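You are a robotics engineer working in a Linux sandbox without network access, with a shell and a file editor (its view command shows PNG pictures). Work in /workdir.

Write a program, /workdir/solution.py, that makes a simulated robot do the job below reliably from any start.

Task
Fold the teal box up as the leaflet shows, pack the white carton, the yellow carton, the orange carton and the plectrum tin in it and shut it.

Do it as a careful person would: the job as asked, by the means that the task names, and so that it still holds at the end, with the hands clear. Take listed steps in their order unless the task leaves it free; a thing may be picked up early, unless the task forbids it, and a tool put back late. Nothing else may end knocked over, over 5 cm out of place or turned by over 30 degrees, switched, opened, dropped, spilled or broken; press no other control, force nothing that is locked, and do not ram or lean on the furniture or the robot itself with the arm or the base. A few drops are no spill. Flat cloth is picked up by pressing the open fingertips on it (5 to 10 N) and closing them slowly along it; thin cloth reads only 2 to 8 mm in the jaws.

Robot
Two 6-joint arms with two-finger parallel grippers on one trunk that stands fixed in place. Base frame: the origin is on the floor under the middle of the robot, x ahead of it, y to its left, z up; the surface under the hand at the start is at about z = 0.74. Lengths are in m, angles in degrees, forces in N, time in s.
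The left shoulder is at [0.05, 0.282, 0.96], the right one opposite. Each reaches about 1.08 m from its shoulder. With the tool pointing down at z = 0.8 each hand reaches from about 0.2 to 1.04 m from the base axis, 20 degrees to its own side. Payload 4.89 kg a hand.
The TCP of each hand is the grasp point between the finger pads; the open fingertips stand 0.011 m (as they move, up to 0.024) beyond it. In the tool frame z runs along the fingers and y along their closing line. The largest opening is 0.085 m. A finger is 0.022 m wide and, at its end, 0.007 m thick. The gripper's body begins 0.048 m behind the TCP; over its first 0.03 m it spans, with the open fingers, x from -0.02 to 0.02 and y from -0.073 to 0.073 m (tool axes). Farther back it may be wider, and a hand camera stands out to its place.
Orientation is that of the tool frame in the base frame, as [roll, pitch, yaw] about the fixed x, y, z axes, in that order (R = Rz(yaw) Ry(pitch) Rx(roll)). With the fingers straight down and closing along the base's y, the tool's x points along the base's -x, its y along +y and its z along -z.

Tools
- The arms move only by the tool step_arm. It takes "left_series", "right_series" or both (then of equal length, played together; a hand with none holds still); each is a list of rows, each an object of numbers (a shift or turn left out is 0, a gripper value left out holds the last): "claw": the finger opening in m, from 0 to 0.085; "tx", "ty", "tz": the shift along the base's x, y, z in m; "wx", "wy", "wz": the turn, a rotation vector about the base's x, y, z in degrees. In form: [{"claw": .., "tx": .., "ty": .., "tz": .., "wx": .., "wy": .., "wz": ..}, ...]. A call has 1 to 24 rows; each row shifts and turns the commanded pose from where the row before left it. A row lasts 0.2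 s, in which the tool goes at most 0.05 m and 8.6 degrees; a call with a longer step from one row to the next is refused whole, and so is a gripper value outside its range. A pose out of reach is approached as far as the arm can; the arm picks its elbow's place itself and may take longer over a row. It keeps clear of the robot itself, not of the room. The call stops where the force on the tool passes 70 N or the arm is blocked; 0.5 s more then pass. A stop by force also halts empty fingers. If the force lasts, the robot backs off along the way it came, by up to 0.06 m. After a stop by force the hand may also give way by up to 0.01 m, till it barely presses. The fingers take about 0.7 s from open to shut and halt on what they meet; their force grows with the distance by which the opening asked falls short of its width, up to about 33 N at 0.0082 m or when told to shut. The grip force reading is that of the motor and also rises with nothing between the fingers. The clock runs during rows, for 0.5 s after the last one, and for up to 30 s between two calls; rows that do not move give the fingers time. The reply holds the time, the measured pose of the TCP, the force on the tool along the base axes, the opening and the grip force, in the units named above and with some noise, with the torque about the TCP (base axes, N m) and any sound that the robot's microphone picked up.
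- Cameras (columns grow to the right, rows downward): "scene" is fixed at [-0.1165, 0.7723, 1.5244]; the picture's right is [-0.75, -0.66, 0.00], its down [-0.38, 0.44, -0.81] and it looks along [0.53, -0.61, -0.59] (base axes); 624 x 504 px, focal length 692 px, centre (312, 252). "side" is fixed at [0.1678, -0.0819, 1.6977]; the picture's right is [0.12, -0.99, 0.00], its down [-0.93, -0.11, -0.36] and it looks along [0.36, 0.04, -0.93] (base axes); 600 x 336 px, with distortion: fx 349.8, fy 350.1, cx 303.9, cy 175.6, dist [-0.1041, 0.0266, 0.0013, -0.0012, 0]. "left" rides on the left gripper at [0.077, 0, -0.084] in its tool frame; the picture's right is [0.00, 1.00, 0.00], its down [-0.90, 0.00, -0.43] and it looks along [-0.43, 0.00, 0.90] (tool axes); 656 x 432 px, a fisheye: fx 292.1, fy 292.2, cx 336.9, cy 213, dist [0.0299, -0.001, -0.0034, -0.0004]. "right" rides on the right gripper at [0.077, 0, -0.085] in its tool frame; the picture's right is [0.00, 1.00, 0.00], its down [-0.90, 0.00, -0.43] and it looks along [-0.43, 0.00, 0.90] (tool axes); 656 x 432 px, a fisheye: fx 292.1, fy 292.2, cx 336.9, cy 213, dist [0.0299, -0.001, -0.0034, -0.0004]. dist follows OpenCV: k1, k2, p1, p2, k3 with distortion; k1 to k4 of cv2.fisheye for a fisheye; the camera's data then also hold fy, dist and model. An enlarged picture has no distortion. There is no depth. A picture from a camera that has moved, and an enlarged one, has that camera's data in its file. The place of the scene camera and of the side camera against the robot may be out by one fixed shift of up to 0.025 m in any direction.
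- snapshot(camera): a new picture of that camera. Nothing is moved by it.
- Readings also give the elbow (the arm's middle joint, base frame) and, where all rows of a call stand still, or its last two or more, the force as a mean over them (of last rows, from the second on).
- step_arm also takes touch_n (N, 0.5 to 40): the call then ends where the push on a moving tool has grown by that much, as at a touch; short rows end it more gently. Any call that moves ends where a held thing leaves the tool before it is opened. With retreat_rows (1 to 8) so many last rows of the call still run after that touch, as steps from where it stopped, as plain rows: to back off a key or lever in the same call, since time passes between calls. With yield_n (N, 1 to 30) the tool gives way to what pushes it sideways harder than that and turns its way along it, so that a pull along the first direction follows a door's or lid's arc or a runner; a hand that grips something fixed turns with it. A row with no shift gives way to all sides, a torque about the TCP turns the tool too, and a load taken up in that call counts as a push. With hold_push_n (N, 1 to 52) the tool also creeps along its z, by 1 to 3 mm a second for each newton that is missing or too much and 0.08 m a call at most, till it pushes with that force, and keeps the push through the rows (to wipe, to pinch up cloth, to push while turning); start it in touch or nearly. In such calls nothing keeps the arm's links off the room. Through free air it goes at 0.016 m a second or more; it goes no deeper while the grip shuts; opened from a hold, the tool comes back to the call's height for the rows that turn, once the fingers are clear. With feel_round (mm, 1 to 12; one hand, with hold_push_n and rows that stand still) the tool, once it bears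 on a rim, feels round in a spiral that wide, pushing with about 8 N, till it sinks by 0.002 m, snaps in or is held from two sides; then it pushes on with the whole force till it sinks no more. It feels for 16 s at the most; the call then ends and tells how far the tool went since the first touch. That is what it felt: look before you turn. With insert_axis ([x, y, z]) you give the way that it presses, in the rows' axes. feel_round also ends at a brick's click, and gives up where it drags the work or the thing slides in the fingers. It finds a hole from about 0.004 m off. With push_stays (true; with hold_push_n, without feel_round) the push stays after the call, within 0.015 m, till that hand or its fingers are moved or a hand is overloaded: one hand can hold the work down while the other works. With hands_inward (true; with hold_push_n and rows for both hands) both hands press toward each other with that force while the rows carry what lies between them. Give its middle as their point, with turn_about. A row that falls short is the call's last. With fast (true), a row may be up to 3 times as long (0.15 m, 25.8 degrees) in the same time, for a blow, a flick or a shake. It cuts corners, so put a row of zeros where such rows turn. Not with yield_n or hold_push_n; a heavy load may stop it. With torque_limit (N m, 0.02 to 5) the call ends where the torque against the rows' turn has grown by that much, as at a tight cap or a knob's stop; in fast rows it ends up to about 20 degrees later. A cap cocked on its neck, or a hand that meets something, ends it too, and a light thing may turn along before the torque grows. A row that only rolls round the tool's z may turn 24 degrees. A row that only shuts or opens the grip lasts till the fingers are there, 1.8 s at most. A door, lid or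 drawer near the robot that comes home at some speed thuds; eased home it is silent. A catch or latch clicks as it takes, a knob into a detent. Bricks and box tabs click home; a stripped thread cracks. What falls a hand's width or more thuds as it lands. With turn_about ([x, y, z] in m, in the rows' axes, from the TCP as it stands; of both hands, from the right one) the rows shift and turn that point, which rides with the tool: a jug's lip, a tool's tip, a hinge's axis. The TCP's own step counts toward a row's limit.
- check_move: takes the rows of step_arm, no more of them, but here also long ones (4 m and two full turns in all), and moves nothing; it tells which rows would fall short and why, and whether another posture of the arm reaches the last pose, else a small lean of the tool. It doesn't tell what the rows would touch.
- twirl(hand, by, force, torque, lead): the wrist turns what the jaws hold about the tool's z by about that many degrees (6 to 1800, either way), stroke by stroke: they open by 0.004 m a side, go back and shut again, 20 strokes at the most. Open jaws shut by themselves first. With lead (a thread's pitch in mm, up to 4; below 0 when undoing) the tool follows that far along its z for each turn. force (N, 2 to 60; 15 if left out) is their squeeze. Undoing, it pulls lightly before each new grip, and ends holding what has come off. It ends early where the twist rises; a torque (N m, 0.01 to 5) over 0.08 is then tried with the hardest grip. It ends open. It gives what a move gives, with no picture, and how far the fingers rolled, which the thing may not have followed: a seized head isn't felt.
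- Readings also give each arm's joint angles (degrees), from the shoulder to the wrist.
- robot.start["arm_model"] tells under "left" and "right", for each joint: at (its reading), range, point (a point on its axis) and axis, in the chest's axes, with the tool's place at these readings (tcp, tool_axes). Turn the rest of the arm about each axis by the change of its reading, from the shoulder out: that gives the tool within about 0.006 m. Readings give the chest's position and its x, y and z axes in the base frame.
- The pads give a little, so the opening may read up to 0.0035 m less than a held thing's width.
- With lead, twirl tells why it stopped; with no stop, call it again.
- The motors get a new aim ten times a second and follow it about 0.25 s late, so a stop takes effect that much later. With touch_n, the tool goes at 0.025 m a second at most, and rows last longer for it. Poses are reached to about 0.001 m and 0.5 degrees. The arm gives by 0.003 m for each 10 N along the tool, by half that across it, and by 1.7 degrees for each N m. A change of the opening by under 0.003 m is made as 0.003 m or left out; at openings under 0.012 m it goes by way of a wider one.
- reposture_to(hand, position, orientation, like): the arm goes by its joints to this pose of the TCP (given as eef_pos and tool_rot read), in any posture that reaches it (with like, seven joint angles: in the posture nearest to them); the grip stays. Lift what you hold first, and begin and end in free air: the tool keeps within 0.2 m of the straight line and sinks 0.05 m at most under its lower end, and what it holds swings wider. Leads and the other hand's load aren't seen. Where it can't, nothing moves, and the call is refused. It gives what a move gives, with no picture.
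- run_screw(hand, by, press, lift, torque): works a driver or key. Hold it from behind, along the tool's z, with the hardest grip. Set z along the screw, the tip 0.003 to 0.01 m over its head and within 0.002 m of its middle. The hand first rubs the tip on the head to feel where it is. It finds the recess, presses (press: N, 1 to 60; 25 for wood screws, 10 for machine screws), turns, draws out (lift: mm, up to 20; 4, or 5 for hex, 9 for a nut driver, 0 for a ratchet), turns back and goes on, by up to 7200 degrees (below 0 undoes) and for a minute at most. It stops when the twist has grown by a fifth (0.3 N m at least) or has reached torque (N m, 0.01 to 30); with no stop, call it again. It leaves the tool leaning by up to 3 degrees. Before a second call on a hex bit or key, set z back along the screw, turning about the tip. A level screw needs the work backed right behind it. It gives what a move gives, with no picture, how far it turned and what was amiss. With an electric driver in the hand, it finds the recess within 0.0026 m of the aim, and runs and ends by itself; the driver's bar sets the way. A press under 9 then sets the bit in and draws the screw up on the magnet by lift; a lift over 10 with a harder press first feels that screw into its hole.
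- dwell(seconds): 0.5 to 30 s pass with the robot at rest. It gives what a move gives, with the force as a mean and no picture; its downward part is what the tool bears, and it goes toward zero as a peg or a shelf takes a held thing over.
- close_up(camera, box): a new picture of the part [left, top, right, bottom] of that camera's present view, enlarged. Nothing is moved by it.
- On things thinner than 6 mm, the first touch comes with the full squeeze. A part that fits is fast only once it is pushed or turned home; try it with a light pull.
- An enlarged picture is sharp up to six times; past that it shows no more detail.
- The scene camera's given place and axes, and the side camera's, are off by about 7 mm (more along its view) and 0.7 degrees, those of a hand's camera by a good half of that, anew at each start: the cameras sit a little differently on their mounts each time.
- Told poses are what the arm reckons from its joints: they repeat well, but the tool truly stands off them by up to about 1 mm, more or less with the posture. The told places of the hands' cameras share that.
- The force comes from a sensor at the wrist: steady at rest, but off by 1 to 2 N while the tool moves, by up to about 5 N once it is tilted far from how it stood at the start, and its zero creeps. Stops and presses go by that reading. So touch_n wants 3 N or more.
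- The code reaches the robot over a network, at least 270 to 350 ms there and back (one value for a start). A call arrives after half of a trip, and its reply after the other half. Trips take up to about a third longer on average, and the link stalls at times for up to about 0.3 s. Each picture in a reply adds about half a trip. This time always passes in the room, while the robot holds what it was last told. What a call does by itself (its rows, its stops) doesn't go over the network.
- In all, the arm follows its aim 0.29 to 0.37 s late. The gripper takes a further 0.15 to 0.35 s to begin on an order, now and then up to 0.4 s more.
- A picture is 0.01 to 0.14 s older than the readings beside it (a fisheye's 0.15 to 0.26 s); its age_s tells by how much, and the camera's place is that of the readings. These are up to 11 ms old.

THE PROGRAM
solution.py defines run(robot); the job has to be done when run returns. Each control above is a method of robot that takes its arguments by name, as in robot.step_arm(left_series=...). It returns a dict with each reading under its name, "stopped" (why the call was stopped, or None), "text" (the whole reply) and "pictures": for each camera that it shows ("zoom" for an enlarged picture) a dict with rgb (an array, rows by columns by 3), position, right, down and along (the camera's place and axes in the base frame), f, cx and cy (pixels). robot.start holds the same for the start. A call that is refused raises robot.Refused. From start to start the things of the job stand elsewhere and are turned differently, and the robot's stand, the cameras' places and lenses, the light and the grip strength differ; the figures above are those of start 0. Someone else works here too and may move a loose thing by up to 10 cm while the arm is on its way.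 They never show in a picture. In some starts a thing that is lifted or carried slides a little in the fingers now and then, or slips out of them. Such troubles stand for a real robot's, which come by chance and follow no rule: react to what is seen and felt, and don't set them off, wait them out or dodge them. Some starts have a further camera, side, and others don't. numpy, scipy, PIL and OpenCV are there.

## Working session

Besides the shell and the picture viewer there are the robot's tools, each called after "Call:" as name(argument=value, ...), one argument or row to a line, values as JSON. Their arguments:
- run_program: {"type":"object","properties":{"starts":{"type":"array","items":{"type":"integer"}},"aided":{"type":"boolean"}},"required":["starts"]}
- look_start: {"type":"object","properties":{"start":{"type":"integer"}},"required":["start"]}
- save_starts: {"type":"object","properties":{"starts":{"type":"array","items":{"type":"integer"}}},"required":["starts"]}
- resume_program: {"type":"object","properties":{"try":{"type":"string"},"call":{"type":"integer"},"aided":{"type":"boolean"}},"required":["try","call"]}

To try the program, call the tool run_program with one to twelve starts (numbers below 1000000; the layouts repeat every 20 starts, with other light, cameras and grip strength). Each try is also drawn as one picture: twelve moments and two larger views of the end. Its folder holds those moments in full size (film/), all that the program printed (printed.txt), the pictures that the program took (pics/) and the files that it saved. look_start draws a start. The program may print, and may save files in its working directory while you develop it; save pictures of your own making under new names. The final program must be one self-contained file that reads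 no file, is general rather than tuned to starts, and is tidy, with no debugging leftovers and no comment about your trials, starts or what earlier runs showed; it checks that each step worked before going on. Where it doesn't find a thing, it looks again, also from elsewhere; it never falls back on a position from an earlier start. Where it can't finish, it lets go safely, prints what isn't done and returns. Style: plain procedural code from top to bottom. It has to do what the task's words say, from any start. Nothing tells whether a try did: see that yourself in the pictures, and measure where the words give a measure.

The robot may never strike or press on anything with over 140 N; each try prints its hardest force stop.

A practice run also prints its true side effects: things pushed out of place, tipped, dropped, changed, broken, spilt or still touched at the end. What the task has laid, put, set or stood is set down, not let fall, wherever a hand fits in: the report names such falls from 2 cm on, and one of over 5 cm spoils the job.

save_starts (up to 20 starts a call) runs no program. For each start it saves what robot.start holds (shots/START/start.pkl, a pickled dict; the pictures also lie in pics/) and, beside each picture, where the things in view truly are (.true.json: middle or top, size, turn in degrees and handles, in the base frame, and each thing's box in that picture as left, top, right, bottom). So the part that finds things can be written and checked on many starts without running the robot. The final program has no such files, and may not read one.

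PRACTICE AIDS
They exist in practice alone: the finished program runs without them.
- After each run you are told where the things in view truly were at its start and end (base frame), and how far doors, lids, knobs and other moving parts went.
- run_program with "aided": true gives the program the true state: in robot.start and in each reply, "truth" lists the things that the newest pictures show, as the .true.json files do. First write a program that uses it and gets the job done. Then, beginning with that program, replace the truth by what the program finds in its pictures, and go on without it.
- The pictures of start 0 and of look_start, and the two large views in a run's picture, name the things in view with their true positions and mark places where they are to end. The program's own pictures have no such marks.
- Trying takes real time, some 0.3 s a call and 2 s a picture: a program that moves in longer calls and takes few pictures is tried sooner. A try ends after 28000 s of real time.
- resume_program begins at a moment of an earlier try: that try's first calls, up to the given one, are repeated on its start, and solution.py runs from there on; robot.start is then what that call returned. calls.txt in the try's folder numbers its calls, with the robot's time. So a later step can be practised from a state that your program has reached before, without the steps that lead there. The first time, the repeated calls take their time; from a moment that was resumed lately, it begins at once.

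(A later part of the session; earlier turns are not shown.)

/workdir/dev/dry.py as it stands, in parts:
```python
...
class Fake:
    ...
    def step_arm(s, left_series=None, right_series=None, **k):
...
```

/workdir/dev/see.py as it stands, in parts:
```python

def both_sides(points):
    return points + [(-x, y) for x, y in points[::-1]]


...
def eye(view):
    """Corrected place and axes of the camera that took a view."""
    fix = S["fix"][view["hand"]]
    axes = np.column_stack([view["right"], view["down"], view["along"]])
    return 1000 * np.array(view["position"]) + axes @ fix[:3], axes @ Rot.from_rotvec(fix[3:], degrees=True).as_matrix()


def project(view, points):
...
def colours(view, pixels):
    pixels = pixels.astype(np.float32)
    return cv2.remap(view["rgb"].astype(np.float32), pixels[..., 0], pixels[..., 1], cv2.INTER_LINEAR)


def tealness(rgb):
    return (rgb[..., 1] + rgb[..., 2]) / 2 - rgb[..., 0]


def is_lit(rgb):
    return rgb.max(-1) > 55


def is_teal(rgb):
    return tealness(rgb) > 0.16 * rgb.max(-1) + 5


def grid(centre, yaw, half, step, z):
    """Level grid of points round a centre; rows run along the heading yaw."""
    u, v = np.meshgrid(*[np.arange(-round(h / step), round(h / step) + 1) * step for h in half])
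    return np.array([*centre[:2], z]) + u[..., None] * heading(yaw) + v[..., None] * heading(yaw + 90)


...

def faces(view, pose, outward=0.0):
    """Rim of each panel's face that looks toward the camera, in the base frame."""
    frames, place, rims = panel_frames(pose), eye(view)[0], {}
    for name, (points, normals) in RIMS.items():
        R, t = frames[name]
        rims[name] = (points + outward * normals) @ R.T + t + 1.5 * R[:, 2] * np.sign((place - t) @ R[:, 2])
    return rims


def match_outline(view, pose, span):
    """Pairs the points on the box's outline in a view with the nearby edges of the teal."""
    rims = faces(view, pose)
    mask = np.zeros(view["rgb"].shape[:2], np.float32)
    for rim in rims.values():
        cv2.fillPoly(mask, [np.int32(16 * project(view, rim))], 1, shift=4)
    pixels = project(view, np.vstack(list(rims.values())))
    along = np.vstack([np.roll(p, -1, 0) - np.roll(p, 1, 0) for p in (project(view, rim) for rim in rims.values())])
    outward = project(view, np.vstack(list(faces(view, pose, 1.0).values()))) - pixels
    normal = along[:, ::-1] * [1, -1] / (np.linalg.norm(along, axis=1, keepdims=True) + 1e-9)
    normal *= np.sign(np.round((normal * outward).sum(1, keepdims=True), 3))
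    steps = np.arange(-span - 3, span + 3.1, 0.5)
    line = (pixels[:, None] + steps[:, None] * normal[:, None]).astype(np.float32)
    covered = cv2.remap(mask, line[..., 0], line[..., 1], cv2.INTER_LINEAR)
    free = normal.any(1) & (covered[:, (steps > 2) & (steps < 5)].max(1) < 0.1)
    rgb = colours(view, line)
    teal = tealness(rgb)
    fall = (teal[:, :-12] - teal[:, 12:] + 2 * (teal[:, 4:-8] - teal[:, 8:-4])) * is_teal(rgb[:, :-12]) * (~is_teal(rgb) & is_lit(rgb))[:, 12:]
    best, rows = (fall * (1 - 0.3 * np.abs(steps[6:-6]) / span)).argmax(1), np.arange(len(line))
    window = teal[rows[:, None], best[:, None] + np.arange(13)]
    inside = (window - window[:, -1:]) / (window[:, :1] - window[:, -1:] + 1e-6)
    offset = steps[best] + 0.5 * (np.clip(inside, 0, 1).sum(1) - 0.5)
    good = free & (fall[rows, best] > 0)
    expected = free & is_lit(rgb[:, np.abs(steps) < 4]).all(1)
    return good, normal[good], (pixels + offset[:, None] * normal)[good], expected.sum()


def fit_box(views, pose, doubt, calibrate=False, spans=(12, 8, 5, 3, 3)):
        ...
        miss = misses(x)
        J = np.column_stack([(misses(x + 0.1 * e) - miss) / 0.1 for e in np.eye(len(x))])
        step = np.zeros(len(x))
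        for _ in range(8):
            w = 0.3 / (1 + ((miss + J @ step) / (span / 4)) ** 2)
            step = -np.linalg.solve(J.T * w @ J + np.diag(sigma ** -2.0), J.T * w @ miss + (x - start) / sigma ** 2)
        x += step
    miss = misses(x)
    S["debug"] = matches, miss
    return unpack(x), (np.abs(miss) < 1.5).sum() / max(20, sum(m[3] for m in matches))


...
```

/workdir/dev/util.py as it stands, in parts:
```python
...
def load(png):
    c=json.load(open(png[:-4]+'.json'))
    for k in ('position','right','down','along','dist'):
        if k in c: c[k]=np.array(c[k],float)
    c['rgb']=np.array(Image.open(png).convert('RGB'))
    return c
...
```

```bash
cd /workdir; mkdir -p dev/old; cp dev/*.py dev/old/; cat > dev/core.py <<'E'
"""Folds the teal box, packs the three cartons and the plectrum tin in it and shuts it.

Lengths are in mm and angles in degrees. The box frame has its origin on the table under the middle of the
box's floor, y toward the lid and x to the right. A waypoint is (place of the TCP, rotation, opening).
"""
import re

import cv2
import numpy as np
from scipy.spatial.transform import Rotation as Rot

HANDS = ("left", "right")
UP = np.array([0.0, 0.0, 1.0])
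S = {}


class Snag(Exception):
    """A move or a look went wrong; the step can be tried again."""


class GiveUp(Exception):
    """A step keeps failing."""


# ---------------------------------------------------------------- frames and moves

def cosd(a):
    return np.cos(np.radians(a))


def sind(a):
    return np.sin(np.radians(a))


def wrapped(a, period=360):
    return (a + period / 2) % period - period / 2


def heading(a):
    return np.array([cosd(a), sind(a), 0.0])


def turned(a):
    return Rot.from_euler("z", a, degrees=True)


def other(hand):
    return "left" if hand == "right" else "right"


def side_of(hand):
    return 1 if hand == "right" else -1


def outward(hand):
    return 0 if hand == "right" else 180


def world(p):
    box = S["box"]
    return turned(box["yaw"]).apply(p) + [box["x"], box["y"], box["z"]]


def local(p):
    return turned(-S["box"]["yaw"]).apply(p - world([0, 0, 0]))


def measured(hand):
    return 1000 * np.array(S["reply"][hand + "_eef_pos"]), Rot.from_euler("xyz", S["reply"][hand + "_tool_rot"], degrees=True)


def force(hand):
    return np.array(S["reply"].get(hand + "_mean force", S["reply"][hand + "_ft_force"]), float)


def gap(hand):
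    return 1000 * S["reply"][hand + "_opening"]


def finger_length(opening):
    """How far the fingertips stand beyond the TCP."""
    return np.sqrt(57.15 ** 2 - (opening / 2 - 5.2) ** 2) - 32.9


def fingertips(hand):
    p, R = measured(hand)
    return p + R.apply([0, 0, finger_length(gap(hand))])


def attitude(camera, lean=0.0, toward=0.0, sideways=0.0):
    """Fingers down with the camera at that heading; then the top of the hand is leant over."""
    x = heading(camera)
    upright = Rot.from_matrix(np.column_stack([x, np.cross(-UP, x), -UP]))
    return Rot.from_rotvec(lean * heading(toward + 90), degrees=True) * Rot.from_rotvec([0, sideways, 0], degrees=True) * upright


def spot(p, R, opening=0.0, finger=0):
    """Waypoint with the inner corner of one fingertip (finger = +-1), or the middle of both, at p."""
    return np.array(p, float) - R.apply([0, finger * opening / 2, finger_length(opening)]), R, opening


def tip(p, R, opening=0.0, finger=0):
    """The same, given in the box frame."""
    return spot(world(p), turned(S["box"]["yaw"]) * R, opening, finger)


def shifted(hand, shift):
    p, R, opening = S["aim"][hand]
    return p + np.array(shift, float), R, opening


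def above(point, height):
    p, R, opening = point
    return p + UP * max(0.0, S["box"]["z"] + height - (p + R.apply([0, 0, finger_length(opening)]))[2]), R, opening


def risen(hand, height=75):
    return above(S["aim"][hand], height)


def slowly(step, point):
    return point + (step,)


def rows_of(paths, step, turn):
    """Cuts the hands' paths into equally many poses, no more than step and turn apart."""
    poses = {hand: [S["aim"][hand]] for hand in paths}
    for points in zip(*paths.values()):
        legs = [(poses[hand], point, (point[1] * poses[hand][-1][1].inv()).as_rotvec(degrees=True)) for hand, point in zip(paths, points)]
        n = max(max(np.linalg.norm(point[0] - done[-1][0]) / (point[3:] or [step])[0], np.linalg.norm(twist) / turn) for done, point, twist in legs)
        n = max(1, int(np.ceil(n - 1e-6)))
        for done, point, twist in legs:
            p, R, _ = done[-1]
            done += [(p + (point[0] - p) * k / n, Rot.from_rotvec(twist * k / n, degrees=True) * R, point[2]) for k in range(1, n + 1)]
    return poses


def move(paths, step=40.0, turn=8.0, still=0, loaded=False, **options):
    """Runs the hands along their waypoints. True if a touch ended the move."""
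    poses = {hand: p[1:] + p[-1:] * still for hand, p in rows_of(paths, step, turn).items()}
    done, total = 0, len(poses[next(iter(paths))])
    while done < total:
        series = {hand + "_series": [] for hand in paths}
        for hand in paths:
            for p, R, opening in poses[hand][done:done + 24]:
                p0, R0, opening0 = S["aim"][hand]
                numbers = np.r_[(p - p0) / 1000, (R * R0.inv()).as_rotvec(degrees=True)].tolist()
                claw = {"claw": float(opening) / 1000} if opening != opening0 else {}
                series[hand + "_series"].append(dict(zip(("tx", "ty", "tz", "wx", "wy", "wz"), numbers), **claw))
                S["aim"][hand] = p, R, opening
        S["reply"] = S["robot"].step_arm(**series, **options)
        stop = S["reply"]["stopped"] or ("out of reach" if "out of reach" in S["reply"]["text"] else None)
        if not stop:
            done += 24
            continue
        row = re.search(r"row (\d+)", stop)
        done = min(total, done + (int(row.group(1)) if row else 1)) - 1
        for hand in paths:
            S["aim"][hand] = measured(hand) + (poses[hand][done][2],)
            S["holding"].pop(hand, None)
        if "touch_n" in options and "touch" in stop:
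            return True
        if loaded or "left the tool" not in stop:
            raise Snag(stop)
        done = 1 + min(range(max(0, done - 6), done + 1), key=lambda i: sum(np.linalg.norm(poses[h][i][0] - S["aim"][h][0]) for h in paths))
    for hand in set(S["holding"]) & set(paths):
        del S["holding"][hand]
        S["aim"][hand] = (measured(hand)[0] + 0.4 * UP,) + S["aim"][hand][1:]
    return False


def go(hand, *points, **options):
    return move({hand: points}, **options)
E
python3 - <<'P'
s=open('/workdir/dev/see.py').read()
s=s.replace("\n\ndef both_sides","\n\n# ---------------------------------------------------------------- seeing the box\n\ndef both_sides",1)
s=s.replace("def faces(view, pose, outward=0.0):","def faces(view, pose, swell=0.0):").replace("(points + outward * normals)","(points + swell * normals)")
s=s.replace("    outward = project(view, np.vstack(list(faces(view, pose, 1.0)","    swollen = project(view, np.vstack(list(faces(view, pose, 1.0)").replace("(normal * outward)","(normal * swollen)")
s=s.replace('    S["debug"] = matches, miss\n','')
s=s.replace('''(90 - 90 * s, [(91.5''','''(90 - 90 * s, [(91.5''')
open('/workdir/dev/see.py','w').write(s)
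P
cat > dev/things.py <<'E'


# ---------------------------------------------------------------- seeing the cartons, the tin and the table

CARTONS = ("white carton", "yellow carton", "orange carton")
TIN = "plectrum tin"


def peaks(score, least):
    return np.argwhere((score > least) & (score == cv2.dilate(score, np.ones((9, 9)))))


def apart(found):
    kept = []
    for one in sorted(found, key=lambda f: -f["score"]):
        if all(np.linalg.norm(one["at"] - k["at"]) > 27 for k in kept):
            kept.append(one)
    return kept


def carton_top(step):
    """Brightness of a carton's top: a dark bar with six dots, and a line of print beside it."""
    u, v, _ = grid([0, 0], 0, (38, 15), step, 0).transpose(2, 0, 1)
    bar = np.hypot(np.maximum(abs(u) - 25, 0), np.maximum(abs(v - 6) - 2, 0))
    dots = np.hypot((u % 8.9) - 4.45, v - 6) + 9 * (abs(u) > 27)
    top = 1 - np.clip((5 - bar) / step + 0.5, 0, 1) + np.clip((2.5 - dots) / step + 0.5, 0, 1) - 0.3 * (abs(u) < 31) * (abs(v + 8.7) < 3.5)
    return cv2.GaussianBlur(np.float32(top), (0, 0), 1.2 / step)


def cartons_in(view, centre, half, step=2.0, yaws=range(0, 180, 6), least=0.76):
    """Cartons with their tops level with centre and within half of it, the best first."""
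    found = []
    for yaw in yaws:
        points = grid(centre, yaw, (half + 40, half + 16), step, centre[2])
        rgb = colours(view, project(view, points))
        for top in (carton_top(step), carton_top(step)[::-1, ::-1].copy()):
            score = cv2.matchTemplate(cv2.GaussianBlur(rgb[..., 0], (0, 0), 0.7), top, cv2.TM_CCOEFF_NORMED)
            for row, column in peaks(score, least):
                patch = rgb[row:row + top.shape[0], column:column + top.shape[1]]
                colour = np.median(patch[top > 0.93], axis=0)
                if tealness(colour) < 0.1 * colour[0] and colour[0] > 60 and patch[..., 0].std() > 0.1 * colour[0]:
                    found.append({"score": score[row, column], "at": points[row + top.shape[0] // 2, column + top.shape[1] // 2], "yaw": yaw, "colour": colour})
    return apart(found)


def tins_in(view, centre, half, step=2.0, least=0.55):
    """The same for the tin, which is red, or white where it glares, but never yellowish like the table."""
    points = grid(centre, 0, (half + 36, half + 36), step, centre[2])
    rgb = colours(view, project(view, points))
    yellow = (rgb[..., 1] - rgb[..., 2]) / (rgb[..., 0] + 1)
    metal = np.clip(1.6 - 9 * yellow, 0, 1) * (rgb[..., 0] > rgb[..., 1] - 8) * (rgb[..., 0] > 45)
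    around, place = grid([0, 0], 0, (36, 36), step, 0)[..., :2], eye(view)[0]
    wall = 16 / (place[2] - centre[2] + 16) * (half < 30)
    discs = [24 * (1 - k * wall) - np.linalg.norm(around - k * wall * (place - centre)[:2], axis=2) for k in (0, 0.5, 1)]
    shape = np.float32(np.clip(np.max(discs, axis=0) / step + 0.5, 0, 1))
    score = cv2.matchTemplate(np.float32(metal), shape, cv2.TM_CCOEFF) / (shape.var() * shape.size)
    n = len(shape) // 2
    return apart([{"score": score[r, c], "at": points[r + n, c + n], "yaw": 0} for r, c in peaks(score, least)])


def warmth(rgb):
    return (rgb[..., 0] - rgb[..., 2]) / (rgb.max(-1) + 1)


def measure_table(views):
    """Finds the table's near edge, its two ends, and where the leaflet stands in the way."""
    points = grid([600, 0], 0, (450, 700), 4, S["box"]["z"])
    rgb = np.stack([colours(view, project(view, points)) for view in views])
    usable = is_lit(rgb) & ~is_teal(rgb)
    warm = (warmth(rgb) * usable).sum(0) / np.maximum(usable.sum(0), 1)
    x, y, seen = points[0, :, 0], points[:, 0, 1], usable.any(0)
    wood = np.median(warm[seen & (np.linalg.norm(points - world([0, 0, 0]), axis=2) < 250)])
    top = (warm > 0.75 * wood) | is_teal(rgb).any(0)
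    edge = x[np.argmax(np.convolve(top[abs(y) < 350].mean(0), [1] * 12 + [-1] * 6, "same") * (x < S["box"]["x"]))] - 12
    ends = y[np.convolve(top[:, (x > edge + 60) & (x < edge + 400)].mean(1) > 0.6, np.ones(15), "same") > 14.5]
    paper = ((warmth(rgb) < 0.45 * wood) & usable & (rgb.min(-1) > 90)).sum(0) > 0.6 * usable.sum(0)
    blocked = cv2.morphologyEx(np.uint8(paper & ~is_teal(rgb).any(0) | ~seen), cv2.MORPH_OPEN, np.ones((3, 9)))
    behind = blocked[abs(y) < 300].any(0) & (x > edge + 420)
    return {"edge": edge, "right": ends.min(), "left": ends.max(), "leaflet": x[behind].min() if behind.any() else x[-1]}
E
cat > dev/t5.py <<'E'
import pickle,glob,time,sys
exec(open('dev/core.py').read()+open('dev/see.py').read()+open('dev/things.py').read())
np.set_printoptions(precision=1,suppress=True,linewidth=200)
for d in sorted(glob.glob('runs/037_*')):
    shots,T=pickle.load(open(d+'/survey.pkl','rb'))
    V={(t,h):dict(p,hand=h) for t,h,p,_ in shots}
    S['box'],S['fix']=pickle.load(open(d+'/calib.pkl','rb'))
    def name(f):
        n=min(CARTONS+(TIN,),key=lambda n:np.linalg.norm(1000*np.array(T[n]['centre'][:2])-f['at'][:2])); e=np.linalg.norm(1000*np.array(T[n]['centre'][:2])-f['at'][:2])
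        return f"{n[0]}:{f['score']:.2f}/{e:.0f}" if e<15 else f"X{f['score']:.2f}@{f['at'][0]:.0f},{f['at'][1]:.0f}"
    tb=measure_table([V[t,h] for t in 'AB' for h in HANDS])
    views=[V[t,h] for t in 'ABCD' for h in HANDS]
    ok=lambda f: tb['edge']+20<f['at'][0]<tb['leaflet']-30 and tb['right']<f['at'][1]<tb['left']
    C=apart([f for v in views for f in cartons_in(v,np.array([520,-220*side_of(v['hand']),760]),300) if ok(f)])
    P=apart([f for v in views for f in tins_in(v,np.array([520,-220*side_of(v['hand']),756]),300) if ok(f)])
    t=T[TIN]; c=1000*np.array(t['centre'])+[0,0,8]; f=tins_in(V['y50','right'],c,8,0.5)[0]
    print(d[-2:],list(map(int,tb.values())),' '.join(map(name,C[:5])),'|',' '.join(map(name,P[:3])),'|',round(f['score'],2),f['at']-c)
E
python3 dev/t5.py
```

```text
20 [291, -608, 548, 716] o:0.92/1 y:0.91/1 w:0.88/1 | p:0.98/1 X0.66@432,234 X0.63@404,214 | 0.85 [ 1. -1.  0.]
21 [387, -620, 544, 812] o:0.95/12 y:0.92/13 w:0.89/1 | p:0.99/1 X0.63@524,284 X0.63@496,260 | 0.88 [-0.5  0.5  0. ]
22 [291, -608, 540, 716] y:0.95/13 w:0.93/13 o:0.91/2 | p:0.99/1 X0.67@458,200 X0.67@474,236 | 0.91 [ 2.  -0.5  0. ]
23 [387, -672, 644, 812] y:0.95/2 o:0.94/12 w:0.90/10 | p:0.98/0 X0.67@516,384 X0.66@518,344 | 0.84 [-0.5 -0.5  0. ]
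24 [283, -672, 644, 708] o:0.95/1 y:0.93/2 w:0.92/2 | p:0.98/0 X0.70@442,276 X0.69@444,316 | 0.8 [1.5 1.  0. ]
25 [239, -536, 644, 752] w:0.91/13 y:0.90/14 o:0.90/14 | p:0.98/1 X0.62@354,390 X0.62@382,362 | 0.87 [1. 0. 0.]
27 [339, -672, 496, 816] o:0.91/12 X0.91@490,223 y:0.90/2 | p:0.98/0 X0.70@474,240 X0.70@478,200 | 0.87 [1.  0.5 0. ]
29 [239, -556, 592, 664] w:0.93/1 o:0.93/12 y:0.92/1 | p:0.97/1 X0.61@380,268 X0.61@352,294 | 0.88 [-0.5 -0.5  0. ]
31 [387, -672, 596, 812] w:0.92/1 o:0.90/2 y:0.89/0 | p:0.97/1 X0.64@548,248 X0.64@580,228 | 0.89 [1.5 0.5 0. ]
32 [239, -584, 640, 664] y:0.93/1 o:0.89/1 X0.88@364,381 | p:1.00/0 X0.73@344,376 X0.73@384,382 | 0.85 [1. 1. 0.]
35 [339, -508, 672, 764] y:0.92/4 w:0.90/4 o:0.89/2 | p:0.99/1 X0.67@488,458 X0.67@524,444 | 0.81 [1. 1. 0.]
38 [239, -608, 672, 736] y:0.95/1 o:0.93/11 w:0.89/0 | p:0.97/0 X0.69@388,210 X0.68@386,170 | 0.88 [2.  0.5 0. ]
```

```bash
cd /workdir; cat > dev/t6.py <<'E'
import pickle,glob,time,sys
exec(open('dev/core.py').read()+open('dev/see.py').read()+open('dev/things.py').read())
from PIL import Image
ims=[]
for d in sorted(glob.glob('runs/037_*')):
    shots,T=pickle.load(open(d+'/survey.pkl','rb'))
    V={(t,h):dict(p,hand=h) for t,h,p,_ in shots}
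    S['box'],S['fix']=pickle.load(open(d+'/calib.pkl','rb'))
    views=[V[t,h] for t in 'AB' for h in HANDS]
    points = grid([600, 0], 0, (450, 700), 4, S["box"]["z"])
    rgb = np.stack([colours(view, project(view, points)) for view in views])
    usable = is_lit(rgb) & ~is_teal(rgb)
    warm = (warmth(rgb) * usable).sum(0) / np.maximum(usable.sum(0), 1)
    wood = np.median(warm[usable.any(0) & (np.linalg.norm(points - world([0, 0, 0]), axis=2) < 250)])
    im=np.uint8(np.clip(warm/wood*170,0,255)); im=cv2.applyColorMap(im,cv2.COLORMAP_JET)[...,::-1].transpose(1,0,2)[::-1,::-1]
    ims.append(im)
Image.fromarray(np.vstack([np.hstack(ims[i:i+4]) for i in range(0,12,4)])).save('/tmp/m.png')
E
python3 dev/t6.py
```

```text
(no output)
```

View /tmp/m.png

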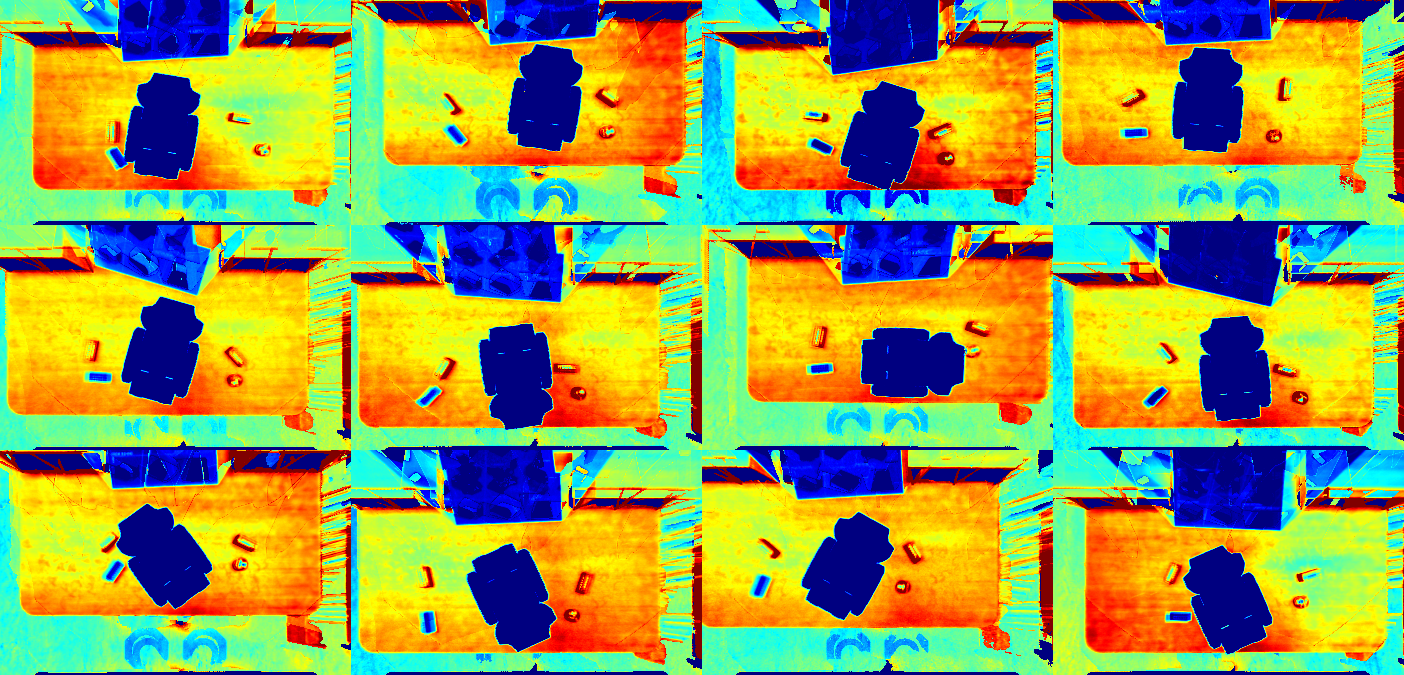

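```bash
cd /workdir; python3 - <<'P'
s=open('dev/things.py').read()
i=s.index("def warmth(")
s=s[:i]+'''def steepest_rise(profile, places, allowed):
    rise = profile[6:] - profile[:-6]
    return places[3:-3][np.argmax(np.convolve(rise, [1, 2, 3, 2, 1], "same") * allowed[3:-3])]


def measure_table(views):
    """Finds the table's near edge, its two ends and the foot of the leaflet, from how warm the colours are."""
    points = grid([600, 0], 0, (450, 700), 4, S["box"]["z"])
    x, y, near = points[0, :, 0], points[:, 0, 1], abs(local(points.reshape(-1, 3)).reshape(points.shape) - [0, 46, 0])
    rgb = np.stack([colours(view, project(view, points)) for view in views])
    usable = is_lit(rgb) & ~is_teal(rgb)
    warm = ((rgb[..., 0] - rgb[..., 2]) / (rgb.max(-1) + 1) * usable).sum(0) / np.maximum(usable.sum(0), 1)
    blank = (near[..., 0] < 143) & (near[..., 1] < 210)
    wood = np.median(warm[~blank & (near[..., 0] < 220) & (near[..., 1] < 150)])
    warm = np.where(blank, 1, np.minimum(warm / wood, 1))
    edge = steepest_rise(np.median(warm[abs(y) < 400], 0), x, (x > 190) & (x < S["box"]["x"]))
    across = np.median(warm[:, (x > edge + 60) & (x < edge + 400)], 1)
    paper = cv2.morphologyEx(np.uint8(warm < 0.45), cv2.MORPH_OPEN, np.ones((15, 15)))[abs(y) < 300].any(0) & (x > edge + 300)
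    return {"edge": edge, "right": steepest_rise(across, y, y < -250), "left": steepest_rise(-across, y, y > 250),
            "leaflet": x[paper].min() if paper.any() else x[-1]}
'''
s=s.replace("def tins_in(view, centre, half, step=2.0, least=0.55)","def tins_in(view, centre, half, step=2.0, least=0.75)")
open('dev/things.py','w').write(s)
P
sed -i 's/tins_in(V\[.y50.,.right.\],c,8,0.5)/tins_in(V["y50","right"],c,8,0.5,.6)/' dev/t5.py; python3 dev/t5.py | cut -c1-30
```

```text
20 [287, -644, 572, 812] o:0.9
21 [387, -644, 572, 884] o:0.9
22 [287, -636, 568, 760] y:0.9
23 [387, -544, 672, 876] y:0.9
24 [283, -548, 676, 788] o:0.9
25 [239, -564, 672, 748] w:0.9
27 [335, -684, 524, 820] o:0.9
29 [235, -584, 624, 736] w:0.9
31 [387, -640, 624, 900] w:0.9
32 [239, -560, 672, 756] y:0.9
35 [335, -536, 436, 860] y:0.9
38 [239, -640, 576, 732] y:0.9
```

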